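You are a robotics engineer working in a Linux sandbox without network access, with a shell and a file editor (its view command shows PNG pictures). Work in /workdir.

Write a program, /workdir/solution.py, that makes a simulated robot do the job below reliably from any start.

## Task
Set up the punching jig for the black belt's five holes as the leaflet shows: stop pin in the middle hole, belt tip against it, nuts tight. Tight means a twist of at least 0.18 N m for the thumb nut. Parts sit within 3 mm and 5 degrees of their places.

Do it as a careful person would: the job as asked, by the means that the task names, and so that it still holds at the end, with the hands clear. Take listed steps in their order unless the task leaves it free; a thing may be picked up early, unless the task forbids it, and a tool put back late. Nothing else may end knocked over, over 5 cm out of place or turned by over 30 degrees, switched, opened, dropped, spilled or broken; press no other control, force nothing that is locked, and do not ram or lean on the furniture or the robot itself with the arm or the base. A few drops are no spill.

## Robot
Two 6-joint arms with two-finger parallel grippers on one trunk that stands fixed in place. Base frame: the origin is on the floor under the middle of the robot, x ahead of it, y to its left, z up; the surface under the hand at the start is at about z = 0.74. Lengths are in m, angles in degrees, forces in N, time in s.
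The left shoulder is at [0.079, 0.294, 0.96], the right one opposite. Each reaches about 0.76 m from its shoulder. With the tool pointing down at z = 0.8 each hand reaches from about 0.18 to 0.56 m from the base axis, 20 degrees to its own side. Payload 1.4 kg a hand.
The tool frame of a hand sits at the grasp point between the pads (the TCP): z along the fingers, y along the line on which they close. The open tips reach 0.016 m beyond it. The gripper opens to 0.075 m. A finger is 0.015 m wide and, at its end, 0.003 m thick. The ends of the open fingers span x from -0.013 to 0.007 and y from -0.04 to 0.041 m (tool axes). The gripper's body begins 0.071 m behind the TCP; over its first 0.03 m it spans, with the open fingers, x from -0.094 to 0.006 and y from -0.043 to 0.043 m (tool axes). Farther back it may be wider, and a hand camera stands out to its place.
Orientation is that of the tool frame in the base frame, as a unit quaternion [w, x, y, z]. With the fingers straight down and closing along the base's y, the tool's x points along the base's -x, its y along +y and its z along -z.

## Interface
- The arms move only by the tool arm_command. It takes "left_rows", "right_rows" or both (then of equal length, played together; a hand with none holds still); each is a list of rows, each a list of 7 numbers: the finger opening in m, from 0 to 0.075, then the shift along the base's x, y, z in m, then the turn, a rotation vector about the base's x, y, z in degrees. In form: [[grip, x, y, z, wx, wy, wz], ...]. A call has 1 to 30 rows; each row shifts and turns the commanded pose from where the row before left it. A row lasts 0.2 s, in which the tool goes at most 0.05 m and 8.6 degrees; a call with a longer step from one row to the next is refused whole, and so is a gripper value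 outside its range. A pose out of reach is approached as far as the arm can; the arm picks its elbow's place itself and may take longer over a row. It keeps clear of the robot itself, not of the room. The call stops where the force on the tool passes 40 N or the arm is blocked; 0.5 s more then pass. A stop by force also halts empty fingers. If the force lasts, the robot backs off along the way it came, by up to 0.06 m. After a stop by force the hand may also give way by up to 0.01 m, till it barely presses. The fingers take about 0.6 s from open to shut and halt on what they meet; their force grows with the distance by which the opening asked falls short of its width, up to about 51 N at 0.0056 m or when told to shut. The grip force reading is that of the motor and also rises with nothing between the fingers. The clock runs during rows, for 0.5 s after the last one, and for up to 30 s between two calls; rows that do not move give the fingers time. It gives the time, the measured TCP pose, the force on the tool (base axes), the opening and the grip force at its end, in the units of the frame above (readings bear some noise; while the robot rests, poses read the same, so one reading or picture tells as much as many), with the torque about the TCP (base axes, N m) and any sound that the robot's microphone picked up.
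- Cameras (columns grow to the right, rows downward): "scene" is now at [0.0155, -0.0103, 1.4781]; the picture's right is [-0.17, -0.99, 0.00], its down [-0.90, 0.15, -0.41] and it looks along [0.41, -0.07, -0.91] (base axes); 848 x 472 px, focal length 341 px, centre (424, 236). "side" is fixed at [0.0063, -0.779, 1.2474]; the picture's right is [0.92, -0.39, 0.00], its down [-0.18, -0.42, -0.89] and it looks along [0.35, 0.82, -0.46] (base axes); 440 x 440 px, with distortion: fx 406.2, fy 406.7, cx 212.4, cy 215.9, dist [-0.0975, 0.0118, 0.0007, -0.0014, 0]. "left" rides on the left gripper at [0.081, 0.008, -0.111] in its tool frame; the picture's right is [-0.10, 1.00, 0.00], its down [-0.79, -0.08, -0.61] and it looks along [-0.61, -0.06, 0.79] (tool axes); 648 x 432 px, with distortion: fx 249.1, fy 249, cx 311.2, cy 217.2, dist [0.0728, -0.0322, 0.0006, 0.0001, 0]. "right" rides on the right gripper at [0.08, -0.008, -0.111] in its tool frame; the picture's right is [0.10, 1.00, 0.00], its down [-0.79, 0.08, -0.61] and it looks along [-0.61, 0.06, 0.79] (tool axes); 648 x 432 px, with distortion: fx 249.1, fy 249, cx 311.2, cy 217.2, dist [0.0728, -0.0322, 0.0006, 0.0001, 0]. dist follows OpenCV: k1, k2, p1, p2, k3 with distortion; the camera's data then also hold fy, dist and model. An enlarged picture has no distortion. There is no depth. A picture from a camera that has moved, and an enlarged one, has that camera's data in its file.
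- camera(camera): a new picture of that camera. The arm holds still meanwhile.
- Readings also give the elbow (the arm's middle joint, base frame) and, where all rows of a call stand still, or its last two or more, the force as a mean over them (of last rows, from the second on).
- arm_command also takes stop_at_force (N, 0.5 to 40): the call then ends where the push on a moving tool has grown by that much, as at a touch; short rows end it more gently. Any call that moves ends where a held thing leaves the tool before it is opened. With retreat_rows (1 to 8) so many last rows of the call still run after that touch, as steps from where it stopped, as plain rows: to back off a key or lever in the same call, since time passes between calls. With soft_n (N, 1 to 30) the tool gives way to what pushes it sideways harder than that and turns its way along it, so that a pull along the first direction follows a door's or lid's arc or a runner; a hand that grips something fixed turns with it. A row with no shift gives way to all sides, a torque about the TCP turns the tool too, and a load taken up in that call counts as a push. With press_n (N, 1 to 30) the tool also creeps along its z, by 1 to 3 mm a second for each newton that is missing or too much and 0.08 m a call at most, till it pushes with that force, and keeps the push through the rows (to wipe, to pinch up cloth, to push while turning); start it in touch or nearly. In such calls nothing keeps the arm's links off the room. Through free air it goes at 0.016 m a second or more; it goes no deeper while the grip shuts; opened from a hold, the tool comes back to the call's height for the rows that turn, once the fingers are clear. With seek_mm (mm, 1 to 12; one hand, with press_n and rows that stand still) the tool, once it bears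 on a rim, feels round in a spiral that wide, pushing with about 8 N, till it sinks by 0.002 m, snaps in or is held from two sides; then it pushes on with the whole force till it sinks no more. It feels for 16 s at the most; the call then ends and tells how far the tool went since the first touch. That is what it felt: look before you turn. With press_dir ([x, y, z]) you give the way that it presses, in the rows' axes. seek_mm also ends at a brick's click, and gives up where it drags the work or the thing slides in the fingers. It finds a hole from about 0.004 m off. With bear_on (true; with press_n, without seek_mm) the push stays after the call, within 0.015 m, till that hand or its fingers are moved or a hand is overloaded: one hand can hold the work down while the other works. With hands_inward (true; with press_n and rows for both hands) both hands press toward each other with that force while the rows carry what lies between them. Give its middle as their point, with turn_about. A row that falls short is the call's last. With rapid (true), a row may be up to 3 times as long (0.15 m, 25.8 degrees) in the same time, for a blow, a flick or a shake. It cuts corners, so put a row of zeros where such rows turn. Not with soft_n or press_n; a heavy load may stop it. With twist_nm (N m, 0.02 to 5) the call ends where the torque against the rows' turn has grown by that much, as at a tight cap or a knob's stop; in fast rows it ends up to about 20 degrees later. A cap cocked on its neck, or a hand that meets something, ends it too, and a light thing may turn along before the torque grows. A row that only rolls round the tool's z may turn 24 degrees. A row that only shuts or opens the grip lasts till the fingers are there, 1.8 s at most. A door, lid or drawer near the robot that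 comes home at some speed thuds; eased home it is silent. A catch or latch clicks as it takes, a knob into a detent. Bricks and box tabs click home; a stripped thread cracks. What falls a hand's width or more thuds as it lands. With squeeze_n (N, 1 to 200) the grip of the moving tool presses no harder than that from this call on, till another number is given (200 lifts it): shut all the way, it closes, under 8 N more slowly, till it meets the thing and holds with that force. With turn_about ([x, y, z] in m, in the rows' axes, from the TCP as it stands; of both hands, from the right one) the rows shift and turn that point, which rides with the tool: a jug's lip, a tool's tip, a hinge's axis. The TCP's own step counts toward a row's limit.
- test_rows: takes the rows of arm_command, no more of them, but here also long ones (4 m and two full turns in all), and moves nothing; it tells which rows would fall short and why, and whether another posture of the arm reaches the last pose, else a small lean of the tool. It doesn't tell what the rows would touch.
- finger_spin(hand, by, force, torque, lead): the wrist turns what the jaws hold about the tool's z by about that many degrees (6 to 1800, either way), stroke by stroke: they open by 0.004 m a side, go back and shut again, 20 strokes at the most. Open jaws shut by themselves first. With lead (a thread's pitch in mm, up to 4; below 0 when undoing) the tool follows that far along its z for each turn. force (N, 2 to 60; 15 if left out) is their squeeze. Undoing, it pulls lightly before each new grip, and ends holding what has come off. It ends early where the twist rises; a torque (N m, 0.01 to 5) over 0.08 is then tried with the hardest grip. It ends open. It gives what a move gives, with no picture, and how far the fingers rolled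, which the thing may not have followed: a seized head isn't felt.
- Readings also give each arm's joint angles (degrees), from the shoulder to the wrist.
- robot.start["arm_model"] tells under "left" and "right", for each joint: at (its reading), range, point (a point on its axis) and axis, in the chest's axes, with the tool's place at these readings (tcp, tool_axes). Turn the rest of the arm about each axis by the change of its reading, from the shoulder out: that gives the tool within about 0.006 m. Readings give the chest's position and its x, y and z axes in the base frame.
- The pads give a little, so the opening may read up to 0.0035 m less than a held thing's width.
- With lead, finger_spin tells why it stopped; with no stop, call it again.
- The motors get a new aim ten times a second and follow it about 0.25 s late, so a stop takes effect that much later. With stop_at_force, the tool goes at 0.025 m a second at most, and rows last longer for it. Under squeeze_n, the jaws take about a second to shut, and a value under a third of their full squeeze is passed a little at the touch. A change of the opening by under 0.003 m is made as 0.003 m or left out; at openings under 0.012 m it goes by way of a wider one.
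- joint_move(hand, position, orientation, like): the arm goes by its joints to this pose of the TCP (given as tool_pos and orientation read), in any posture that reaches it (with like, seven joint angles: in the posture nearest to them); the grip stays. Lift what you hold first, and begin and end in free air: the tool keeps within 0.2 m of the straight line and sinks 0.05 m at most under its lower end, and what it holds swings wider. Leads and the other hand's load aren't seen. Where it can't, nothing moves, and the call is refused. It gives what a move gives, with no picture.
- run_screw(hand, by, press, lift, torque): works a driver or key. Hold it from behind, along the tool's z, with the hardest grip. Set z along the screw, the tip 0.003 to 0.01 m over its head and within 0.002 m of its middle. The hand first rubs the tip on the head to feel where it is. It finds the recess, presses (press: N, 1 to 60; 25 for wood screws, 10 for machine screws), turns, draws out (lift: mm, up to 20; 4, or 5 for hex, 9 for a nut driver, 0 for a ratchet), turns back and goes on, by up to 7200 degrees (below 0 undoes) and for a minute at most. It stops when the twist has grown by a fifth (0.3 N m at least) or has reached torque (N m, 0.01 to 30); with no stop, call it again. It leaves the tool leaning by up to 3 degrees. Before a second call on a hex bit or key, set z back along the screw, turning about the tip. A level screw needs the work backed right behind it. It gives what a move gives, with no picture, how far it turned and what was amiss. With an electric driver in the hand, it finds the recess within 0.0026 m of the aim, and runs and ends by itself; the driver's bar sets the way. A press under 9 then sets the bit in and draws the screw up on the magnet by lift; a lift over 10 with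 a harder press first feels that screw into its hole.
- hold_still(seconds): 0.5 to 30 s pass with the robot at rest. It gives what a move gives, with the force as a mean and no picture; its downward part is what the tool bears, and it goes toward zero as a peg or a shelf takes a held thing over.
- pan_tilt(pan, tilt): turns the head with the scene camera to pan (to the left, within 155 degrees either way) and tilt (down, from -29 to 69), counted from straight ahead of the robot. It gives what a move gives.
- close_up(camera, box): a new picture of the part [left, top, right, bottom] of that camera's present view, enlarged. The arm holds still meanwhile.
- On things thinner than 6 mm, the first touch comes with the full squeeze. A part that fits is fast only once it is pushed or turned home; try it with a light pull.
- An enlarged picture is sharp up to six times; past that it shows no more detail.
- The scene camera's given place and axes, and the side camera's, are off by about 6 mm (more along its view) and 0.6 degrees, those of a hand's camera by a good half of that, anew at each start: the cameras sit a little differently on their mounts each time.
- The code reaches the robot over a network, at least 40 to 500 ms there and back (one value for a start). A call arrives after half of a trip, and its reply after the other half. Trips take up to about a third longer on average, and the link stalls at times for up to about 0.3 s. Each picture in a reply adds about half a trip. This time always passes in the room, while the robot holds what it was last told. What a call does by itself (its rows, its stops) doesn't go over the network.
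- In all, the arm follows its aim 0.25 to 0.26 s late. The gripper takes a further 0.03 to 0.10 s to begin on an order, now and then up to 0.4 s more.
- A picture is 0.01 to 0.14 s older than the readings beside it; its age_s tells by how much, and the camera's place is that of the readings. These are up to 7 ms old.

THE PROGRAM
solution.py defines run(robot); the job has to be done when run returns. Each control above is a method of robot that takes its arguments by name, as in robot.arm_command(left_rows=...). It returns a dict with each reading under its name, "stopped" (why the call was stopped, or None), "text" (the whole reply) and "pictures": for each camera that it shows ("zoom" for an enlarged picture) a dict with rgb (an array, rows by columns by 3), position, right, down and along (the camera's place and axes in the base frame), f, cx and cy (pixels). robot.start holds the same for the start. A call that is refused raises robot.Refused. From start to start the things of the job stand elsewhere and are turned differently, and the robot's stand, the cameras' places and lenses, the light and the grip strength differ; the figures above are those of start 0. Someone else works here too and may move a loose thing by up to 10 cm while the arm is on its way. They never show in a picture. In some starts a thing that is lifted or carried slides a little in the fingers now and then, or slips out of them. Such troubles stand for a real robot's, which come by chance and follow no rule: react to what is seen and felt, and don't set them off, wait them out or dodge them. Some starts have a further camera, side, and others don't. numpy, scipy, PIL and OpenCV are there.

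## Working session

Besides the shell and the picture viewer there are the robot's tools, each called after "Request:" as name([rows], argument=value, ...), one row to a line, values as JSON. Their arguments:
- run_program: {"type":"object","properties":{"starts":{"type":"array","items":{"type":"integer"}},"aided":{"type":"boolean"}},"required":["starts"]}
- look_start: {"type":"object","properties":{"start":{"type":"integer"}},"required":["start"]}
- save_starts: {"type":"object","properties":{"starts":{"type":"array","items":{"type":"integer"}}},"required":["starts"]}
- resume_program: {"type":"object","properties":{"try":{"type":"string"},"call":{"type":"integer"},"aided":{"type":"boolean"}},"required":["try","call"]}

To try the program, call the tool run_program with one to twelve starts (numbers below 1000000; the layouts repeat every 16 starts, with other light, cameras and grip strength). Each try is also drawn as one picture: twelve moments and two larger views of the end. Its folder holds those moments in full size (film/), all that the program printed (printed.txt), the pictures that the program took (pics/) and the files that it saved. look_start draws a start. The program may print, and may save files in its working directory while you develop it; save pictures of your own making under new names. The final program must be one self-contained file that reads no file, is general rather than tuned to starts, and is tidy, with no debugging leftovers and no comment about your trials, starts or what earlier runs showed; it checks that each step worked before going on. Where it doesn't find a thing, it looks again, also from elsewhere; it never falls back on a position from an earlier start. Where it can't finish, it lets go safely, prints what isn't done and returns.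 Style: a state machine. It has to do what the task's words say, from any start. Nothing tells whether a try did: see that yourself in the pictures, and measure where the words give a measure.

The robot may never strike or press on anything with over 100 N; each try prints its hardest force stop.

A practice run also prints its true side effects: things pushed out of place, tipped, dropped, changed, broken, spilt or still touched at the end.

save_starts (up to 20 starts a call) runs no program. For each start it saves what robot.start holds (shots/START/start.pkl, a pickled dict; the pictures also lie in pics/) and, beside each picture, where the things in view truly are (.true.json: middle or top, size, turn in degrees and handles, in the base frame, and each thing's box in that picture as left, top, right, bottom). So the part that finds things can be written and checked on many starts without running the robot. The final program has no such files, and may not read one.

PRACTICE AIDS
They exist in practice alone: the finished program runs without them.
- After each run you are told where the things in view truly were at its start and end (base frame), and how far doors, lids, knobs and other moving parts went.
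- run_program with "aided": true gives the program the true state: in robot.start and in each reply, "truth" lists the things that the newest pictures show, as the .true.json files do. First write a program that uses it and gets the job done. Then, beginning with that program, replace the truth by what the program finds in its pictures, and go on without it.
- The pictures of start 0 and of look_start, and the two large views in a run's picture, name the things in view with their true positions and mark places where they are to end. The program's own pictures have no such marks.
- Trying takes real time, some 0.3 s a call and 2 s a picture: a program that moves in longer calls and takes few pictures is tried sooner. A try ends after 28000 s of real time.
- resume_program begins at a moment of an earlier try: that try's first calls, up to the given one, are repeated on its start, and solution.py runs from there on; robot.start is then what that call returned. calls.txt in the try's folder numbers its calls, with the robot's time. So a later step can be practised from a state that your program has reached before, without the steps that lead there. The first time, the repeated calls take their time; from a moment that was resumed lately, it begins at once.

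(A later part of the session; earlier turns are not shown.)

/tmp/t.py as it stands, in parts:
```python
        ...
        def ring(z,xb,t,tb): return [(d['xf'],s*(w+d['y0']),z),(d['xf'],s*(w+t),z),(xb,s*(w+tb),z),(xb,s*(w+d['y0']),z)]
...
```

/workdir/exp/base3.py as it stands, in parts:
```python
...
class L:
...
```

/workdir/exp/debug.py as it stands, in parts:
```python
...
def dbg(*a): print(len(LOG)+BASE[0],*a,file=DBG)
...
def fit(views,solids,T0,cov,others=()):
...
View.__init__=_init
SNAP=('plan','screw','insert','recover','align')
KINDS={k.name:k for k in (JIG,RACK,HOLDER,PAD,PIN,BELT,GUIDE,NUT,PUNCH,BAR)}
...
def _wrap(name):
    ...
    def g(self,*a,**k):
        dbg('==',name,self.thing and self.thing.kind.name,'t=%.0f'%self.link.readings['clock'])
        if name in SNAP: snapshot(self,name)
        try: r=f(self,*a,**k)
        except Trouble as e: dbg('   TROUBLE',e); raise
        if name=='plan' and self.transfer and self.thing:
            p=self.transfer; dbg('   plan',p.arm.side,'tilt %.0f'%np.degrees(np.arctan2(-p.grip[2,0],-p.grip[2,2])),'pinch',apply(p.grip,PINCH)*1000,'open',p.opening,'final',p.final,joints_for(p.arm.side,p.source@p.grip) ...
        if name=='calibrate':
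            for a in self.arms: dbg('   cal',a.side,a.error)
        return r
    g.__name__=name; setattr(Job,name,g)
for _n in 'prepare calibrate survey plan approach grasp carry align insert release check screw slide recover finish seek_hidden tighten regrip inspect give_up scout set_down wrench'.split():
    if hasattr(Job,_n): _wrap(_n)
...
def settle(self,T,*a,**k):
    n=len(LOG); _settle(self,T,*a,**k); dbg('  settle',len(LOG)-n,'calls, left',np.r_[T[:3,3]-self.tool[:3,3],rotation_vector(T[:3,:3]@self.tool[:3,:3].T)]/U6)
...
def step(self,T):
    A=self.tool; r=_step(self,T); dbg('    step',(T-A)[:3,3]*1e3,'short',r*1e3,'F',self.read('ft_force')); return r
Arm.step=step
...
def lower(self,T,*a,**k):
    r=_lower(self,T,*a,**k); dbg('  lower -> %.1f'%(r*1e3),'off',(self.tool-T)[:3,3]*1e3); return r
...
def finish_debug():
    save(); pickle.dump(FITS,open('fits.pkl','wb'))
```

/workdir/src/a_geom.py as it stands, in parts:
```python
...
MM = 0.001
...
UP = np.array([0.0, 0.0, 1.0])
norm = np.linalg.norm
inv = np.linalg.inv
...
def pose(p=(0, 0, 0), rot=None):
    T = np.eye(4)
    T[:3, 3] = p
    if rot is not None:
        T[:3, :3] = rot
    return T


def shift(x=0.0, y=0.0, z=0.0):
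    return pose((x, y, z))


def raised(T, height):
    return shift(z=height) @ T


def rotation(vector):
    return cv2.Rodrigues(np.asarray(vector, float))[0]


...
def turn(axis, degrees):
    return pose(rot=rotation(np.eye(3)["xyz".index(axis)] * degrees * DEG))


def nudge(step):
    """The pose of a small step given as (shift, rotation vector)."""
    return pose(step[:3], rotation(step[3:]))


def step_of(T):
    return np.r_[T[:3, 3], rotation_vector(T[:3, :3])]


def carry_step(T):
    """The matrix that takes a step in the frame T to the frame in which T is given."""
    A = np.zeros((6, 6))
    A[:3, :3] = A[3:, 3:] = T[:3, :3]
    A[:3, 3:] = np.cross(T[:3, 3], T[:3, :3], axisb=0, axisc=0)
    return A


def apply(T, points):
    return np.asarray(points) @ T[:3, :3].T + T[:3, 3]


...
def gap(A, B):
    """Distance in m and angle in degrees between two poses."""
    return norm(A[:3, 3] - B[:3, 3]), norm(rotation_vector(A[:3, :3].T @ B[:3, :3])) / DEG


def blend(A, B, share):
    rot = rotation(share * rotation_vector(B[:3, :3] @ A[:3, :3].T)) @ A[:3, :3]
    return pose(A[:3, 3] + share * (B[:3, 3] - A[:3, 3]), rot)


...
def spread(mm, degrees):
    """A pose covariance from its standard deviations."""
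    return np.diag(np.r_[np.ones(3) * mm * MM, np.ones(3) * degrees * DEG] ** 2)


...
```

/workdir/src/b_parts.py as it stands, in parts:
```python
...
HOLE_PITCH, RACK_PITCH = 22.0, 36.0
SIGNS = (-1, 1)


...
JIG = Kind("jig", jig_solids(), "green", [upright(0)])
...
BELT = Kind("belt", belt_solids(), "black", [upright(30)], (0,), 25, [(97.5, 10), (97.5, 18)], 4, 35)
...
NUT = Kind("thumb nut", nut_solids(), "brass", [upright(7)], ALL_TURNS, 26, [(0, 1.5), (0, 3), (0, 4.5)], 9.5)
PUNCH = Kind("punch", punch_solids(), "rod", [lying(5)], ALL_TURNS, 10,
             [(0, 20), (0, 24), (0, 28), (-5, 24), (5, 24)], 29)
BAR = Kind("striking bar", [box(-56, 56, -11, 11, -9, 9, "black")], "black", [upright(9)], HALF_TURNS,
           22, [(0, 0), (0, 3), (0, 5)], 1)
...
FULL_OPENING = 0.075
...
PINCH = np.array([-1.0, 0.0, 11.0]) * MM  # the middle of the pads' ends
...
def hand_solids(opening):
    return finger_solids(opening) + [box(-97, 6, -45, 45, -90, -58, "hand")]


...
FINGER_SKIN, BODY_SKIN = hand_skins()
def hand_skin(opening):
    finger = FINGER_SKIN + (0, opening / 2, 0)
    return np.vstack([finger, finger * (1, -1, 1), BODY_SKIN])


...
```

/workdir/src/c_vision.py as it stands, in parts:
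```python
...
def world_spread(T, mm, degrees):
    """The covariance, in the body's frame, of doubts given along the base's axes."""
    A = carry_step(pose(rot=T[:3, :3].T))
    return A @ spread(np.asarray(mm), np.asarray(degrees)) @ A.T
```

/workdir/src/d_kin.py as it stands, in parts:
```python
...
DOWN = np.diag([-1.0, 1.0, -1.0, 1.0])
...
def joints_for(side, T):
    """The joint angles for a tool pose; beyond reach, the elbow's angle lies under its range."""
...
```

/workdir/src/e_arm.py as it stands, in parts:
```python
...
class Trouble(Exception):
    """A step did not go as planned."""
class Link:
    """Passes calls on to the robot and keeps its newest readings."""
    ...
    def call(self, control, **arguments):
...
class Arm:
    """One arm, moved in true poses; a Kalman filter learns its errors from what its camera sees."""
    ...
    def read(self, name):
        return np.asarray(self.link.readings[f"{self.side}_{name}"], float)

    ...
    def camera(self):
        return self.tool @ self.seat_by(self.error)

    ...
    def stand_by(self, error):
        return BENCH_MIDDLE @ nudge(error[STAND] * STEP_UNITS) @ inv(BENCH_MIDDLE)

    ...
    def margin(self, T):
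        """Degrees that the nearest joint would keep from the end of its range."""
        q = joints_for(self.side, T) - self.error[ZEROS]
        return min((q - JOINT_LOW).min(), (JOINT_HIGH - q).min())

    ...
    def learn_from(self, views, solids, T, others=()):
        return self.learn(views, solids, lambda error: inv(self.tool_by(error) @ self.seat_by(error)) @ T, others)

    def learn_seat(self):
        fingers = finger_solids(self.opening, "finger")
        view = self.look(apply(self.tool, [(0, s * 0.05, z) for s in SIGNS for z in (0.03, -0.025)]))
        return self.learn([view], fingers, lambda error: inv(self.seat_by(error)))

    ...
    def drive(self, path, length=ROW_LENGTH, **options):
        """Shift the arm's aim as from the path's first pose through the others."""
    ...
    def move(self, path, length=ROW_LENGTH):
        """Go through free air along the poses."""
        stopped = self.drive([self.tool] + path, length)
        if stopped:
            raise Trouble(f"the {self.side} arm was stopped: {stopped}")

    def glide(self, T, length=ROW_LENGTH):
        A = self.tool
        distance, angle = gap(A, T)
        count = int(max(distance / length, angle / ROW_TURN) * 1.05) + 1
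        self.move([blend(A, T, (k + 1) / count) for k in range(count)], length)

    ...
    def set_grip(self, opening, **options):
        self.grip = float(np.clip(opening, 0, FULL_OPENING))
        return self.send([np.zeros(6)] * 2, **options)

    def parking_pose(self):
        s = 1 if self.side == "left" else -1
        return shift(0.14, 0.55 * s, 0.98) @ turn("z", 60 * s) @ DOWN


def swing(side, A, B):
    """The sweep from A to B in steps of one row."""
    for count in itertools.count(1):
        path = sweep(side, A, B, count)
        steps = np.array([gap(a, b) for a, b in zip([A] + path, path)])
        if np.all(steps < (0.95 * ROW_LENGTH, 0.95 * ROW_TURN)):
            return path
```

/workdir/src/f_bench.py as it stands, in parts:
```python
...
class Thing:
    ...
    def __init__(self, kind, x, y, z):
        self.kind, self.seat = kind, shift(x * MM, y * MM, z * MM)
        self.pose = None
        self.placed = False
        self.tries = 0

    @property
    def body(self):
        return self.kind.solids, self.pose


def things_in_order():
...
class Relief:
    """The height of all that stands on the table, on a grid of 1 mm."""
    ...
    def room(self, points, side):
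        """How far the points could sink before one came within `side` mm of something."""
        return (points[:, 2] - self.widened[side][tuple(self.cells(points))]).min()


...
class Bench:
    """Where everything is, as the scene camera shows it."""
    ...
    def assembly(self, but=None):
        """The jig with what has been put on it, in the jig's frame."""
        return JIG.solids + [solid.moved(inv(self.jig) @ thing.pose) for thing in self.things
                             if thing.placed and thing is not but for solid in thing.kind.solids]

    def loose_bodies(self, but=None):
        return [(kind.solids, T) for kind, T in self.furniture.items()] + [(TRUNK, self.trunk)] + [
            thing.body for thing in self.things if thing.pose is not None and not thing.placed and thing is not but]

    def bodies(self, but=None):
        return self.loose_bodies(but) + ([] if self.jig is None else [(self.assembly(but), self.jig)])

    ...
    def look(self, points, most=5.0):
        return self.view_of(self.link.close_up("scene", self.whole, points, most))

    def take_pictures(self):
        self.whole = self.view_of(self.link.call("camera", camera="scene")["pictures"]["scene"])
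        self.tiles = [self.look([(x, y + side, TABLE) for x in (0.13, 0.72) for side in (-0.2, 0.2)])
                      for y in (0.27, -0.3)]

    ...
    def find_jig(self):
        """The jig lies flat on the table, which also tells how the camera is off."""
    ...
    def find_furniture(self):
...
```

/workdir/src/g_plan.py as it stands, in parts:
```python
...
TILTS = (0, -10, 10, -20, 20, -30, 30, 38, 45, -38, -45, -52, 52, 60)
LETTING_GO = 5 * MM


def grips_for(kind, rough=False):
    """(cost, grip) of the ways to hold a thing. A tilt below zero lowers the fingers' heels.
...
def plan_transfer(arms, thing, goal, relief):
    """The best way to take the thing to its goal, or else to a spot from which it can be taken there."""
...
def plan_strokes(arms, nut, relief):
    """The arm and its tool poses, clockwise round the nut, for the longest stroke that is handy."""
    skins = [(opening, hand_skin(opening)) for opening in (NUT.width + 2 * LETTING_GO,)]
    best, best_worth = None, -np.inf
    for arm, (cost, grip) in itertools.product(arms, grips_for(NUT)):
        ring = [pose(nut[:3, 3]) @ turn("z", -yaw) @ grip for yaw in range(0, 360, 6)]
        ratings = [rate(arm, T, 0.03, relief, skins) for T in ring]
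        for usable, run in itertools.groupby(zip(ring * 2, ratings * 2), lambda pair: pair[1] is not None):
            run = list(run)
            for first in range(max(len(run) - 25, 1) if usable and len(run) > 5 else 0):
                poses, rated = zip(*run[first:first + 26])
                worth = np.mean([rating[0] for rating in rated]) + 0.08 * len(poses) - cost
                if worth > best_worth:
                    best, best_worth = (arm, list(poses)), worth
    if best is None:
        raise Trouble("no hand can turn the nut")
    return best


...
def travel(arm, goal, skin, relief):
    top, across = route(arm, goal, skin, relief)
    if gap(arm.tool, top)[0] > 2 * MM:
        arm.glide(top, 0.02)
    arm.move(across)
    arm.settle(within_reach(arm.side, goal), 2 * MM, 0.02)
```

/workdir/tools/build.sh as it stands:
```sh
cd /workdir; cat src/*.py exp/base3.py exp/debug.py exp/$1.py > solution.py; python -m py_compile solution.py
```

```bash
cd /workdir
python - <<'EOF'
def sub(f,a,b,n=1):
    s=open(f).read(); assert s.count(a)>=1,(f,a); s=s.replace(a,b) if n==0 else s.replace(a,b,n); open(f,'w').write(s)
sub('src/f_bench.py','''        self.placed = False
        self.tries = 0
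''','''        self.placed = False
        self.twist = 0.0
        self.tries = 0

    @property
    def done(self):
        return self.placed and (self.kind is not NUT or self.twist >= TIGHT_ENOUGH)
''')
sub('src/b_parts.py','''SIGNS = (-1, 1)
''','''THREAD_LENGTH, THREAD_PITCH = 7.0, 1.25
TIGHT_ENOUGH, TIGHT = 0.22, 0.3  # N m on a nut: the least that is accepted, and what is aimed for
SIGNS = (-1, 1)
''')
EOF
cat > src/h_job.py <<'EOF'


# ---------------------------------------------------------------- the job

SEEN = 0.45  # the quality from which a fit is believed


def vantage(arm, point, relief, unlike=(), distance=0.12):
    """A pose from which the hand's camera sees the point, turned away from the poses in `unlike`."""
    skin, options = hand_skin(FULL_OPENING), []
    for yaw, tilt, lean in itertools.product(range(0, 360, 20), (-30, -15, 0, 15, 30), (-25, 0, 25)):
        T = pose(point) @ turn("z", yaw) @ DOWN @ turn("y", tilt) @ turn("x", lean) @ shift(-0.02, 0, -distance)
        if arm.margin(T) > 10 and arm.margin(raised(T, 0.03)) > 3 and relief.room(apply(T, skin), Relief.ROOMY) > 0.03:
            novelty = min([gap(T, other)[1] for other in unlike] + [85])
            effort = np.abs(joints_for(arm.side, T) - joints_for(arm.side, arm.tool)).max()
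            options.append((novelty - 0.3 * (abs(tilt) + abs(lean)) - 0.05 * effort, T))
    if not options:
        raise Trouble(f"the {arm.side} arm can't look there")
    return max(options, key=lambda option: option[0])[1]


def level_like(T, like, kind):
    """The seen pose T, but tilted as `like` is and, for a round thing, turned about its axis as that is."""
    if kind.round and abs(like[2, 2]) > 0.9:
        return pose(T[:3, 3], like[:3, :3])
    axis = 2 if kind.round else 0
    yaw = np.arctan2(T[1, axis], T[0, axis]) - np.arctan2(like[1, axis], like[0, axis])
    return pose(T[:3, 3], rotation(UP * yaw) @ like[:3, :3])


def between_pads(held, grip):
    """The thing's pose in the tool's frame once the pads have centred and squared it."""
    planned = inv(grip)
    step = step_of(inv(pose(PINCH)) @ held @ grip @ pose(PINCH)) * (1, 0, 1, 0, 1, 0)
    return pose(PINCH) @ nudge(step) @ pose(-PINCH) @ planned


class Job:
    """The state machine: each state does its step and returns the next state."""

    def __init__(self, robot):
        self.link = Link(robot)
        self.arms = [Arm(self.link, side) for side in ("left", "right")]
        self.bench = Bench(self.link)
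        self.arm = self.thing = self.transfer = self.relief = None
        self.held = None  # the carried thing's pose in the tool's frame
        self.ring = None  # the tool's poses in a stroke round a nut
        self.strokes = 0
        self.troubles = 0

    def run(self, state=None):
        state = state or self.prepare
        while state:
            try:
                state = state()
            except Trouble as trouble:
                print(f"{state.__name__}: {trouble}")
                self.troubles += 1
                state = self.recover if self.troubles < 8 else None

    # -- getting to know the bench and the arms

    def prepare(self):
        for arm in self.arms:
            arm.move(swing(arm.side, arm.tool, arm.parking_pose()))
        self.link.call("pan_tilt", pan=0, tilt=57)
        self.bench.take_pictures()
        self.bench.find_jig()
        self.bench.find_furniture()
        self.bench.survey()
        return self.calibrate

    def calibrate(self):
        relief = self.bench.relief()
        for arm in self.arms:
            used = []
            for _ in range(4):
                used.append(vantage(arm, self.bench.jig[:3, 3], relief, used))
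                travel(arm, used[-1], hand_skin(FULL_OPENING), relief)
                arm.learn_seat()
                self.sight_jig(arm, [arm.look(apply(self.bench.jig, JIG.skin))])
            self.park(arm)
        self.bench.trunk = blend(*(arm.stand_by(arm.error) for arm in self.arms), 0.5)
        return self.survey

    def park(self, arm):
        if gap(arm.tool, arm.parking_pose())[0] > 0.03:
            travel(arm, arm.parking_pose(), hand_skin(arm.opening), self.bench.relief())

    def take_arm(self, arm):
        self.arm = arm
        for other in self.arms:
            if other is not arm:
                self.park(other)

    def sight_jig(self, arm, views):
        others = self.bench.loose_bodies(self.thing) + [(hand_solids(arm.opening), arm.tool)]
        if self.held is not None:
            others.append((self.thing.kind.solids, arm.tool @ self.held))
        return arm.learn_from(views, self.bench.assembly(), self.bench.jig, others)

    def sight_thing(self, T, mm, degrees):
        """Fit the thing, lying near T, in a picture of the hand's camera."""
        arm, kind = self.arm, self.thing.kind
        points = apply(T, kind.skin)
        view = arm.look(np.vstack([points + 2.5 * mm[0] * MM, points - 2.5 * mm[0] * MM]))
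        others = self.bench.bodies(self.thing) + [(hand_solids(arm.opening), arm.tool)]
        found = fit([view], kind.solids, T, world_spread(T, mm, degrees), others)
        if found.quality < SEEN:
            raise Trouble(f"the {kind.name} is not where it should be")
        return found.pose

    def sight_held(self, views, mm, degrees):
        arm, kind = self.arm, self.thing.kind
        others = self.bench.bodies(self.thing) + [(hand_solids(arm.opening), arm.tool)]
        A = carry_step(inv(self.held) @ pose(PINCH))
        doubt = A @ spread(np.array([mm, 0.3, mm]), np.array([0.3, degrees, 0.3])) @ A.T
        found = fit(views, kind.solids, arm.tool @ self.held, doubt, others)
        if found.quality > SEEN:
            self.held = inv(arm.tool) @ found.pose
        return found.quality > SEEN

    def survey(self):
        self.take_arm(None)
        self.bench.take_pictures()
        self.bench.survey()
        return self.plan

    # -- fetching a thing

    def plan(self):
        self.thing = next((thing for thing in self.bench.things if not thing.done), None)
        if self.thing is None:
            return self.finish
        if self.thing.pose is None:
            raise Trouble(f"the {self.thing.kind.name} is not to be seen")
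        self.relief = self.bench.relief(self.thing)
        if self.thing.placed:
            return self.reach_nut
        self.transfer = plan_transfer(self.arms, self.thing, self.bench.goal(self.thing), self.relief)
        self.take_arm(self.transfer.arm)
        return self.approach

    def approach(self):
        arm, thing, transfer = self.arm, self.thing, self.transfer
        source = transfer.source
        top = apply(source, thing.kind.skin)[:, 2].max()
        low = top + 6 * MM - apply(source @ transfer.grip, hand_skin(FULL_OPENING)[:len(FINGER_SKIN)])[:, 2].min()
        arm.grip = FULL_OPENING
        travel(arm, raised(source @ transfer.grip, low + 0.035), hand_skin(FULL_OPENING), self.bench.relief())
        for mm, degrees in (((6, 6, 1.5), (0.6, 0.6, 5)), ((1.5, 1.5, 1), (0.5, 0.5, 1.5))):
            source = level_like(self.sight_thing(source, mm, degrees), transfer.source, thing.kind)
            arm.grip = transfer.opening
            arm.settle(raised(source @ transfer.grip, low))
        thing.pose = source
        return self.grasp

    def gripping(self):
        return self.arm.grip == 0 and -4.5 * MM < self.arm.opening - self.thing.kind.width < 2.5 * MM

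    def shut(self):
        self.arm.set_grip(0, squeeze_n=self.thing.kind.squeeze)
        if not self.gripping():
            raise Trouble(f"the {self.thing.kind.name} is not between the fingers")

    def grasp(self):
        arm, thing, kind = self.arm, self.thing, self.thing.kind
        if arm.lower(thing.pose @ self.transfer.grip) > 3 * MM:
            raise Trouble(f"the fingers can't get down to the {kind.name}")
        self.shut()
        self.held = between_pads(inv(arm.tool) @ thing.pose, self.transfer.grip)
        arm.glide(raised(arm.tool, 0.04), 0.012)
        self.sight_held([arm.look(apply(arm.tool @ self.held, kind.skin))], 1.5, 1.5)
        return self.carry

    # -- putting it in place

    def tool_for(self, height):
        """The tool's pose that holds the thing that high over its target."""
        return raised(self.transfer.target, height) @ inv(self.held)

    def carry(self):
        arm, kind = self.arm, self.thing.kind
        skin = np.vstack([hand_skin(kind.width), apply(self.held, kind.skin)])
        travel(arm, self.tool_for(kind.entry * self.transfer.final + 0.015), skin, self.relief)
        return self.align if self.transfer.final else self.insert

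    def align(self):
        arm, kind = self.arm, self.thing.kind
        for k in range(4):
            near = apply(self.transfer.target, [(a * 0.07, b * 0.05, 0) for a in SIGNS for b in SIGNS])
            views = [arm.look(near), arm.look(apply(arm.tool @ self.held, kind.skin) - (0, 0, 0.004), 4)]
            self.sight_jig(arm, views)
            self.sight_held(views, *((0.7, 0.7) if k else (3, 4)))
            hover = self.tool_for(kind.entry + 4 * MM)
            if norm((hover - arm.tool)[:3, 3] * (1, 1, 0.3)) < MM and gap(hover, arm.tool)[1] < 0.8:
                break
            arm.settle(hover, length=0.008)
        return self.insert

    def insert(self):
        kind, final = self.thing.kind, self.transfer.final
        rest = THREAD_LENGTH * MM if kind is NUT and final else 0
        if self.arm.lower(self.tool_for(rest), (kind.entry - rest) * final, (-12 if kind is BAR else -4) * MM) > 2.5 * MM:
            raise Trouble(f"the {kind.name} does not go down into its place")
        return self.slide if kind is BELT and final else self.release

    def slide(self):
        """Push the belt's tip up to the stop pin."""
        arm, way = self.arm, -self.bench.jig[:3, 0]
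        lag = 0.0
        for _ in range(8):
            lag += arm.step(pose(1.5 * MM * way) @ arm.tool) @ way
            if lag > 4 * MM:
                break
        arm.step(pose(-max(lag - 1.5 * MM, 0) * way) @ arm.tool)
        return self.release

    def withdraw(self):
        self.arm.set_grip(self.thing.kind.width + LETTING_GO)
        self.held = None
        self.arm.glide(raised(self.arm.tool, 0.04), 0.012)
        self.arm.set_grip(FULL_OPENING)

    def release(self):
        self.thing.pose = self.arm.tool @ self.held
        self.withdraw()
        return self.check if self.transfer.final else self.survey

    def check(self):
        arm, thing, kind = self.arm, self.thing, self.thing.kind
        target = raised(self.transfer.target, THREAD_LENGTH * MM * (kind is NUT))
        self.sight_jig(arm, [arm.look(apply(self.bench.jig, JIG.skin))])
        seen = self.sight_thing(target, (2, 2, 2), (1, 1, 1))
        thing.pose, thing.placed = level_like(seen, target, kind), True
        return self.plan if kind in (NUT, PUNCH) else self.survey

    # -- screwing a nut down

    def nut_height(self):
        return max(self.thing.pose[2, 3] - self.bench.goal(self.thing)[2, 3], 0)

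    def sight_nut(self):
        goal = self.bench.goal(self.thing)
        seen = self.sight_thing(self.thing.pose, (1, 1, 1.5), (1, 1, 1))
        self.thing.pose = raised(goal, seen[2, 3] - goal[2, 3])

    def reach_nut(self):
        arm, self.ring = plan_strokes(self.arms, self.bench.goal(self.thing), self.relief)
        self.take_arm(arm)
        self.strokes = 0
        arm.grip = NUT_OPENING
        travel(arm, raised(self.ring[0], 0.04), hand_skin(NUT_OPENING), self.bench.relief())
        self.sight_jig(arm, [arm.look(apply(self.bench.jig, JIG.skin))])
        arm.settle(raised(self.ring[0], 0.028))
        if arm.lower(raised(self.ring[0], self.nut_height())) > 3 * MM:
            raise Trouble("the fingers can't get down to the thumb nut")
        return self.stroke

    def ring_place(self):
        return int(np.argmin([gap(T, self.arm.tool)[1] for T in self.ring]))

    def stroke(self):
        """One clockwise stroke; it ends early where the nut comes to bear."""
        arm, nut = self.arm, self.thing
        self.strokes += 1
        self.shut()
        height, lead = self.nut_height(), THREAD_PITCH * MM * RING_STEP / 360
        path = [raised(T, max(height - k * lead, 0)) for k, T in enumerate(self.ring)]
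        stopped = arm.drive(path, twist_nm=0.2)
        nut.pose = raised(nut.pose, path[self.ring_place()][2, 3] - path[0][2, 3])
        return self.tighten if stopped else self.regrip

    def regrip(self):
        arm = self.arm
        if self.strokes * len(self.ring) * RING_STEP > 360 * 2 * THREAD_LENGTH / THREAD_PITCH:
            raise Trouble("the thumb nut does not come tight")
        arm.set_grip(NUT_OPENING)
        arm.move([raised(T, self.nut_height()) for T in self.ring[self.ring_place()::-1]])
        if self.strokes % 4 == 0:
            self.sight_nut()
        arm.settle(raised(self.ring[0], self.nut_height()), MM)
        return self.stroke

    def tighten(self):
        """Turn on by small steps, reading the twist."""
        arm, nut = self.arm, self.thing
        axis = pose(self.bench.goal(nut)[:3, 3])
        twists = [0.0]
        while len(twists) < 20 and self.ring_place() < len(self.ring) - 1 and min(twists[-2:]) < TIGHT:
            arm.step(axis @ turn("z", -2) @ inv(axis) @ arm.tool)
            lever = (arm.tool - axis)[:3, 3]
            twists.append((arm.read("torque") + np.cross(lever, arm.read("ft_force")))[2] - IDLE_TWIST)
        nut.twist = max(map(min, twists, twists[1:]), default=0.0)
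        if not nut.done or (nut.twist < TIGHT and len(twists) < 20):
            return self.regrip
        arm.step(axis @ turn("z", 2) @ inv(axis) @ arm.tool)
        self.withdraw()
        self.sight_jig(arm, [arm.look(apply(self.bench.jig, JIG.skin))])
        self.sight_nut()
        return self.survey

    # -- troubles and the end

    def recover(self):
        if self.thing is None:
            return None
        self.thing.tries += 1
        if self.held is not None and self.gripping():
            return self.carry
        if self.arm is not None:
            self.withdraw()
        if not self.thing.placed:
            self.thing.pose = None
        return self.survey

    def finish(self):
        self.take_arm(None)
        self.bench.take_pictures()
        self.bench.look(apply(self.bench.jig, JIG.skin))
        for thing in self.bench.things:
            if not thing.done:
                print(f"not done: {thing.kind.name}")
EOF
python - <<'EOF'
def sub(f,a,b,n=1):
    s=open(f).read(); assert s.count(a)>=1,(f,a); s=s.replace(a,b) if n==0 else s.replace(a,b,n); open(f,'w').write(s)
p='/workdir/src/g_plan.py'
sub(p,"LETTING_GO = 5 * MM\n","LETTING_GO = 5 * MM\nNUT_OPENING = 36 * MM\nRING_STEP = 6\n")
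sub(p,"skins = [(opening, hand_skin(opening)) for opening in (NUT.width + 2 * LETTING_GO,)]","skins = [(NUT_OPENING, hand_skin(NUT_OPENING))]")
sub(p,"for yaw in range(0, 360, 6)]","for yaw in range(0, 360, RING_STEP)]")
sub('/workdir/src/b_parts.py',"SIGNS = (-1, 1)\n","IDLE_TWIST = 0.05  # what the wrist's friction adds to the reading\nSIGNS = (-1, 1)\n")
d='/workdir/exp/debug.py'
sub(d,"regrip inspect","regrip reach_nut stroke inspect")
sub(d,"SNAP=('plan','screw','insert','recover','align')","SNAP=('plan','insert','recover','align','finish','release')")
sub(d,"'F',self.read('ft_force')); return r","'F',self.read('ft_force'),'T',self.read('torque')); return r")
sub(d,"        if name=='calibrate':","        if name in('stroke','grasp'): dbg('   grip',self.arm.opening,self.arm.read('gripper_force'),self.link.readings['stopped'],'Tz',self.arm.read('torque')[2])\n        if name=='reach_nut': dbg('   ring',self.arm.side,len(self.ring),joints_for(self.arm.side,self.ring[0]).round(),joints_for(self.arm.side,self.ring[-1]).round(),'tilt %.0f'%np.degrees(np.arccos(-self.ring[0][2,2])))\n        if name=='tighten': dbg('   twist',self.thing.twist,'height',self.thing.pose[2,3]-self.bench.goal(self.thing)[2,3])\n        if name=='calibrate':")
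sub(d,"self.transfer and self.thing:","self.transfer and self.thing and not self.thing.placed:")
EOF
cat > exp/full.py <<'EOF'
def run(robot):
    try: Job(L(robot)).run()
    finally: finish_debug()
EOF
sh tools/build.sh full
```

```text
(no output)
```

Request:
run_program(starts=[0,2])

```text
start 0: the program ran to its end; ended at 555 s after 371 calls; force stops 0; side effects: none; picture: runs/015_start0/film.png
truly, at the start (base frame, m): punching pad middle [0.464, 0.278, 0.745], turned 129.0 degrees; stop pin middle [0.425, -0.262, 0.754], turned 14.0 degrees; pointed belt blank middle [0.243, -0.081, 0.77], turned -108.0 degrees; punch guide middle [0.267, 0.252, 0.754], turned -64.0 degrees; drive punch middle [0.47, -0.233, 0.782], turned -90.0 degrees; drive punch middle [0.47, -0.269, 0.782], turned -90.0 degrees; drive punch middle [0.47, -0.305, 0.782], turned -90.0 degrees; drive punch middle [0.47, -0.341, 0.782], turned -90.0 degrees; drive punch middle [0.47, -0.377, 0.782], turned -90.0 degrees; striking bar middle [0.493, 0.168, 0.749], turned 179.0 degrees; thumb nut middle [0.329, -0.185, 0.747], turned -115.0 degrees; thumb nut middle [0.264, -0.359, 0.747], turned -118.0 degrees; leather washer middle [0.36, 0.433, 0.745], turned -90.0 degrees; leather washer middle [0.285, 0.433, 0.745], turned -90.0 degrees; brass pommel middle [0.435, 0.433, 0.749], turned -90.0 degrees; leather washer middle [0.36, 0.497, 0.745], turned -90.0 degrees
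truly, at the end (base frame, m): punching pad middle [0.395, -0.02, 0.755], turned 90.0 degrees; stop pin middle [0.395, 0.094, 0.765], turned -136.0 degrees; pointed belt blank middle [0.243, -0.081, 0.77], turned -108.0 degrees; punch guide middle [0.267, 0.252, 0.754], turned -64.0 degrees; drive punch middle [0.47, -0.233, 0.782], turned -90.0 degrees; drive punch middle [0.47, -0.269, 0.782], turned -90.0 degrees; drive punch middle [0.47, -0.305, 0.782], turned -90.0 degrees; drive punch middle [0.47, -0.341, 0.782], turned -90.0 degrees; drive punch middle [0.47, -0.377, 0.782], turned -90.0 degrees; striking bar middle [0.493, 0.168, 0.749], turned 179.0 degrees; thumb nut middle [0.329, -0.185, 0.747], turned -115.0 degrees; thumb nut middle [0.264, -0.359, 0.747], turned -118.0 degrees; leather washer middle [0.285, 0.561, 0.745], turned -90.0 degrees; leather washer middle [0.285, 0.497, 0.745], turned -90.0 degrees; leather washer middle [0.285, 0.625, 0.745], turned -90.0 degrees; leather washer middle [0.285, 0.433, 0.745], turned -90.0 degrees
truly, parts that move: brass buckle prong turns from 0 (shut) to 75 (open) degrees: -0 at the start, -0 to -0 on the way, -0 at the end
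grasp: the fingers can't get down to the belt
grasp: the fingers can't get down to the belt
grasp: the fingers can't get down to the belt
grasp: the fingers can't get down to the belt
grasp: the fingers can't get down to the belt
grasp: the fingers can't get down to the belt
grasp: the fingers can't get down to the belt
grasp: the fingers can't get down to the belt

start 2: the program ran to its end; ended at 545 s after 405 calls; force stops 1, the hardest at 50 N; side effects: pj guide is still touched; picture: runs/015_start2/film.png
truly, at the start (base frame, m): punching pad middle [0.386, 0.077, 0.745], turned -88.0 degrees; stop pin middle [0.412, -0.364, 0.754], turned 172.0 degrees; pointed belt blank middle [0.29, -0.119, 0.77], turned -85.0 degrees; punch guide middle [0.256, 0.145, 0.754], turned 60.0 degrees; drive punch middle [0.47, -0.383, 0.782], turned -90.0 degrees; drive punch middle [0.47, -0.419, 0.782], turned -90.0 degrees; drive punch middle [0.47, -0.455, 0.782], turned -90.0 degrees; drive punch middle [0.47, -0.491, 0.782], turned -90.0 degrees; drive punch middle [0.47, -0.527, 0.782], turned -90.0 degrees; striking bar middle [0.49, 0.159, 0.749], turned -110.0 degrees; thumb nut middle [0.296, -0.332, 0.747], turned 166.0 degrees; thumb nut middle [0.315, -0.435, 0.747], turned 65.0 degrees; leather washer middle [0.285, 0.283, 0.745], turned -90.0 degrees; leather washer middle [0.36, 0.283, 0.745], turned -90.0 degrees; brass buckle prong middle [0.282, -0.704, 0.751], turned to -0.0 degrees (shut 0.0, open 75.0); brass pommel middle [0.435, 0.283, 0.749], turned -90.0 degrees
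truly, at the end (base frame, m): punching pad middle [0.395, -0.17, 0.755], turned 90.0 degrees; stop pin middle [0.395, -0.056, 0.765], turned 37.0 degrees; pointed belt blank middle [0.396, -0.178, 0.799], turned -90.0 degrees; punch guide middle [0.395, -0.17, 0.792], turned 90.0 degrees; drive punch middle [0.47, -0.383, 0.782], turned -90.0 degrees; drive punch middle [0.47, -0.419, 0.782], turned -90.0 degrees; drive punch middle [0.47, -0.455, 0.782], turned -90.0 degrees; drive punch middle [0.47, -0.491, 0.782], turned -90.0 degrees; drive punch middle [0.47, -0.527, 0.782], turned -90.0 degrees; striking bar middle [0.49, 0.159, 0.749], turned -110.0 degrees; thumb nut middle [0.296, -0.332, 0.747], turned 166.0 degrees; thumb nut middle [0.315, -0.435, 0.747], turned 65.0 degrees; punching leaflet middle [0.604, -0.187, 0.873], turned -89.0 degrees; leather washer middle [0.285, 0.475, 0.745], turned -90.0 degrees; leather washer middle [0.285, 0.411, 0.745], turned -90.0 degrees; maul bolt middle [0.375, 0.6, 0.803], turned -90.0 degrees
truly, parts that move: brass buckle prong turns from 0 (shut) to 75 (open) degrees: -0 at the start, -0 to -0 on the way, -0 at the end
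approach: the right arm was stopped: stopped in row 2 (right hand): the force on the tool passed its limit at 50 N (the readings are from after the stop); the commanded pose is now the measured one
insert: the guide does not go down into its place
insert: the guide does not go down into its place
insert: the guide does not go down into its place
insert: the guide does not go down into its place
insert: the guide does not go down into its place
insert: the guide does not go down into its place
insert: the guide does not go down into its place
```

```bash
cd /workdir; awk '/== approach belt/{p=1} p' runs/015_start0/debug.txt | grep -v " S " | cut -c1-150 | head -24; echo;  awk '/== approach belt/{p=1} p' runs/015_start2/debug.txt | grep -v " S " | cut -c1-150 | head -50; grep "plan right\|plan left" runs/015_start[02]/debug.txt | head -20
```

```text
166 == approach belt t=245
171   settle 4 calls, left [-2.46  1.23 -2.43  0.03  0.1  -0.55]
172   fit 91 H belt q0.97 99 [-3.03  1.11  1.28 -0.07  0.18  0.22]
175   settle 3 calls, left [ 0.31 -0.47  0.29  0.16 -0.08  0.12]
176   fit 92 H belt q0.96 80 [ 0.31  0.02  0.51 -0.04  0.2  -0.1 ]
177   settle 1 calls, left [ 0.03  0.05  0.76 -0.16 -0.02  0.1 ]
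177 == grasp belt t=262
178     step [ 0.01  0.02 -5.  ] short [-0.37  0.31 -1.55] F [-0.6  0.7  0. ] T [-0.05 -0.02  0.02]
179     step [-0.14  0.13 -5.  ] short [0.31 0.2  0.26] F [-1.  -0.8  0.6] T [-0.02  0.    0.  ]
180     step [ 0.04  0.16 -5.  ] short [-0.16 -0.05 -2.57] F [-0.3 -0.3  1. ] T [-0.03  0.03  0.02]
181     step [-0.04  0.08 -5.  ] short [-0.04  0.18 -5.  ] F [-0.7  0.4  0.2] T [-0.04 -0.03 -0.05]
182     step [0.   0.   7.86] short [-0.06  0.33  1.48] F [ 0.   1.2 -2.5] T [ 0.04 -0.04 -0.04]
182   lower -> 20.5 off [ 0.16 -0.62 26.87]
182    TROUBLE the fingers can't get down to the belt
182 == recover belt t=268
185 == survey belt t=272
187   settle 0 calls, left [ 0.49  0.87 -1.35 -0.19 -0.12 -0.33]
194 == plan belt t=279
194    plan right tilt -20 pinch [97.5  0.  10. ] open 0.039 final True [ 50.  28. 125.  45.  -7.  20.] [ 38.  47.  84.  62. -16.  50.]
194 == approach belt t=279
199   settle 4 calls, left [-1.82  0.55 -3.53  0.16  0.4  -0.3 ]
200   fit 102 H belt q0.98 100 [-3.03  1.27  1.32 -0.08  0.2   0.22]
203   settle 3 calls, left [ 0.57  0.18  0.01  0.24 -0.07 -0.23]
204   fit 103 H belt q0.95 80 [ 0.09  0.16  0.52 -0.04  0.25 -0.05]

193 == approach belt t=308
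195   settle 1 calls, left [ 0.26  1.65 -1.05  0.08 -0.    0.48]
196   fit 97 H belt q0.96 118 [-0.92 -1.37 -0.01  0.31  0.02 -0.22]
197   settle 1 calls, left [-0.2  -0.04 -0.43  0.08 -0.01  0.  ]
198   fit 98 H belt q0.96 123 [-0.43  1.05  0.24  0.22 -0.09  0.07]
202   settle 4 calls, left [-0.28 -0.31  0.34  0.15 -0.09 -0.24]
202 == grasp belt t=323
203     step [-0.11 -0.12 -5.  ] short [ 0.45  0.41 -0.48] F [-0.6  0.6  0.5] T [ 0.03  0.01 -0.01]
204     step [ 0.11  0.09 -5.  ] short [-0.73  0.21 -0.4 ] F [0.  0.  1.2] T [-0.03 -0.01 -0.02]
205     step [-0.22  0.14 -5.  ] short [ 0.51  0.33 -0.35] F [-0.5  0.3  0.6] T [-0.03  0.02 -0.01]
206     step [ 0.07  0.22 -5.  ] short [-0.32 -0.86 -0.19] F [ 1.  -0.3  0.6] T [0.   0.01 0.  ]
207     step [-0.08 -0.21 -5.  ] short [ 0.11 -0.85 -0.37] F [ 0.3 -0.5  1.2] T [0.03 0.03 0.04]
208     step [-0.01 -0.47 -5.  ] short [0.74 0.06 0.86] F [-0.9  0.7  0.8] T [0.01 0.04 0.  ]
209     step [ 0.29 -0.25 -1.5 ] short [-0.03 -0.03 -0.54] F [-0.9 -0.4  0.6] T [ 0.    0.02 -0.02]
209   lower -> 0.3 off [-0.41  0.41  0.28]
212   fit 99 H belt q0.97 105 [-0.31 -0.83  0.43  0.37 -0.02  0.19]
212    grip 0.0248 29.6 None Tz -0.01
212 == carry belt t=334
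215   settle 1 calls, left [ 0.43  0.88 -0.76  0.08  0.01 -0.1 ]
215 == align belt t=339
217   fit 100 H jig q0.90 463 [ 0.05 -0.37 -0.92  0.01 -0.04 -0.08]
217   fit 101 H belt q0.95 203 [ 0.13 -0.66 -6.45 -3.47 -0.13 -0.06]
221   settle 4 calls, left [ 0.12 -0.51  0.29 -0.09  0.09 -0.08]
223   fit 102 H jig q0.88 479 [-0.12  0.4  -0.25  0.01 -0.05  0.01]
223   fit 103 H belt q0.91 205 [-0.   -0.    0.02  0.05 -0.02  0.02]
223 == insert belt t=344
224     step [-0.02 -0.05 -2.89] short [-1.22  0.36 -1.5 ] F [-0.6  1.1 -0.2] T [0.02 0.04 0.  ]
225     step [-0.5   0.11 -1.5 ] short [-0.41 -0.06  0.53] F [ 0.1 -0.7  1. ] T [ 0.06  0.02 -0.02]
226     step [-0.47  0.04 -1.5 ] short [ 0.24 -1.49 -0.41] F [ 0.  -0.7  1.7] T [ 0.14 -0.01  0.  ]
227     step [ 0.   0.  -1.5] short [ 0.09  0.3  -1.06] F [-0.1  0.1  1.2] T [0.21 0.01 0.01]
228     step [ 0.   0.  -1.5] short [ 0.5  -0.93 -0.11] F [ 0.  -0.7  1.4] T [ 0.19  0.01 -0.04]
229     step [ 0.   0.  -1.5] short [-0.22  0.22  0.32] F [-1.3 -0.9  0.8] T [0.2  0.01 0.01]
230     step [ 0.   0.  -1.5] short [ 0.1  -0.21 -0.99] F [-0.7 -0.3  3.6] T [0.14 0.01 0.02]
231     step [ 0.   0.  -1.5] short [ 0.1   0.1  -1.08] F [ 0.7 -1.1  6.4] T [ 0.08 -0.04  0.  ]
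232     step [0.   0.   2.34] short [0.11 0.   2.  ] F [ 1.5 -1.3  3.4] T [0.1  0.03 0.  ]
232   lower -> -1.2 off [-0.22  1.95 -0.84]
232 == slide belt t=355
233     step [-0.   1.5  0. ] short [-0.5   0.55  0.11] F [-1.3 -0.9  0.4] T [0.18 0.02 0.02]
234     step [-0.   1.5  0. ] short [ 0.1   0.11 -0.13] F [ 2.7 -1.7  1.5] T [0.2  0.04 0.  ]
235     step [-0.   1.5  0. ] short [-0.   -0.07  0.03] F [ 2.2 -2.   3.9] T [0.15 0.03 0.03]
236     step [-0.   1.5  0. ] short [-0.   -0.71 -0.01] F [ 1.1 -1.9  4.1] T [ 0.13 -0.01  0.03]
237     step [-0.   1.5  0. ] short [-0.2   0.24 -0.  ] F [ 1.9 -0.7  1.4] T [ 0.2   0.06 -0.04]
238     step [-0.   1.5  0. ] short [-0.    0.03  0.1 ] F [ 1.7 -1.7  1.2] T [0.19 0.05 0.  ]
239     step [-0.   1.5  0. ] short [ 0.1   0.23 -0.1 ] F [ 2.6 -1.   1.1] T [0.16 0.04 0.  ]
240     step [-0.   1.5  0. ] short [-0.2   0.03  0.19] F [ 1.4 -1.   1.6] T [0.19 0.05 0.  ]
241     step [0. 0. 0.] short [ 0.   -0.    0.01] F [ 2.4 -0.8  1.2] T [0.16 0.04 0.  ]
241 == release belt t=364
244 == check belt t=369
245   fit 104 H jig q0.79 365 [-0.13 -0.   -0.17 -0.04  0.01  0.03]
246   fit 105 H belt q0.61 121 [ 0.3   1.19  2.83 -0.24  0.35 -0.18]
runs/015_start0/debug.txt:59    plan left tilt -0 pinch [-8.   0.   2.5] open 0.039 final True [ -7.  48.  88.  43.  -0. -44.] [-47.  61.  61.  58.  -0. -43.]
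runs/015_start0/debug.txt:115    plan right tilt -0 pinch [0. 0. 3.] open 0.03 final True [ 12.  35. 110.  34.  -0.  93.] [ 45.  67.  47.  66.  -0. -90.]
runs/015_start0/debug.txt:166    plan right tilt -20 pinch [97.5  0.  10. ] open 0.039 final True [ 50.  28. 125.  45.  -7.  20.] [ 38.  47.  84.  62. -16.  50.]
runs/015_start0/debug.txt:194    plan right tilt -20 pinch [97.5  0.  10. ] open 0.039 final True [ 50.  28. 125.  45.  -7.  20.] [ 38.  47.  84.  62. -16.  50.]
runs/015_start0/debug.txt:222    plan right tilt -20 pinch [97.5  0.  10. ] open 0.039 final True [ 50.  28. 125.  45.  -7.  20.] [ 38.  47.  84.  62. -16.  50.]
runs/015_start0/debug.txt:248    plan right tilt -20 pinch [97.5  0.  10. ] open 0.039 final True [ 50.  28. 125.  45.  -7.  20.] [ 38.  47.  84.  62. -16.  50.]
runs/015_start0/debug.txt:274    plan right tilt -20 pinch [97.5  0.  10. ] open 0.039 final True [ 50.  28. 125.  45.  -7.  20.] [ 38.  47.  84.  62. -16.  50.]
runs/015_start0/debug.txt:300    plan right tilt -20 pinch [97.5  0.  10. ] open 0.039 final True [ 50.  28. 125.  45.  -7.  20.] [ 38.  47.  84.  62. -16.  50.]
runs/015_start0/debug.txt:327    plan right tilt -20 pinch [97.5  0.  10. ] open 0.039 final True [ 50.  28. 125.  45.  -7.  20.] [ 38.  47.  84.  62. -16.  50.]
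runs/015_start0/debug.txt:353    plan right tilt -20 pinch [97.5  0.  10. ] open 0.039 final True [ 50.  28. 125.  45.  -7.  20.] [ 38.  47.  84.  62. -16.  50.]
runs/015_start2/debug.txt:64    plan right tilt -0 pinch [-8.   0.   2.5] open 0.039 final True [51. 75. 36. 69. -0. 41.] [  15.   33.  113.   33.   -0. -105.]
runs/015_start2/debug.txt:87    plan right tilt -0 pinch [-8.   0.   2.5] open 0.039 final True [51. 67. 52. 61. -0. 42.] [  15.   33.  113.   33.   -0. -105.]
runs/015_start2/debug.txt:136    plan right tilt -0 pinch [0. 0. 3.] open 0.03 final True [ -4.  38. 105.  37.  -0.  64.] [  30.   41.   97.   42.   -0. -105.]
runs/015_start2/debug.txt:193    plan right tilt -0 pinch [97.5  0.  10. ] open 0.039 final True [  9.  13. 139.  28.  -0. -94.] [ -6.  26. 114.  41.  -0. -84.]
runs/015_start2/debug.txt:251    plan right tilt 10 pinch [ 0.  0. -3.] open 0.038 final True [66. 60. 65. 46. -1. -5.] [ 22.  32. 109.  35.   9.  67.]
```

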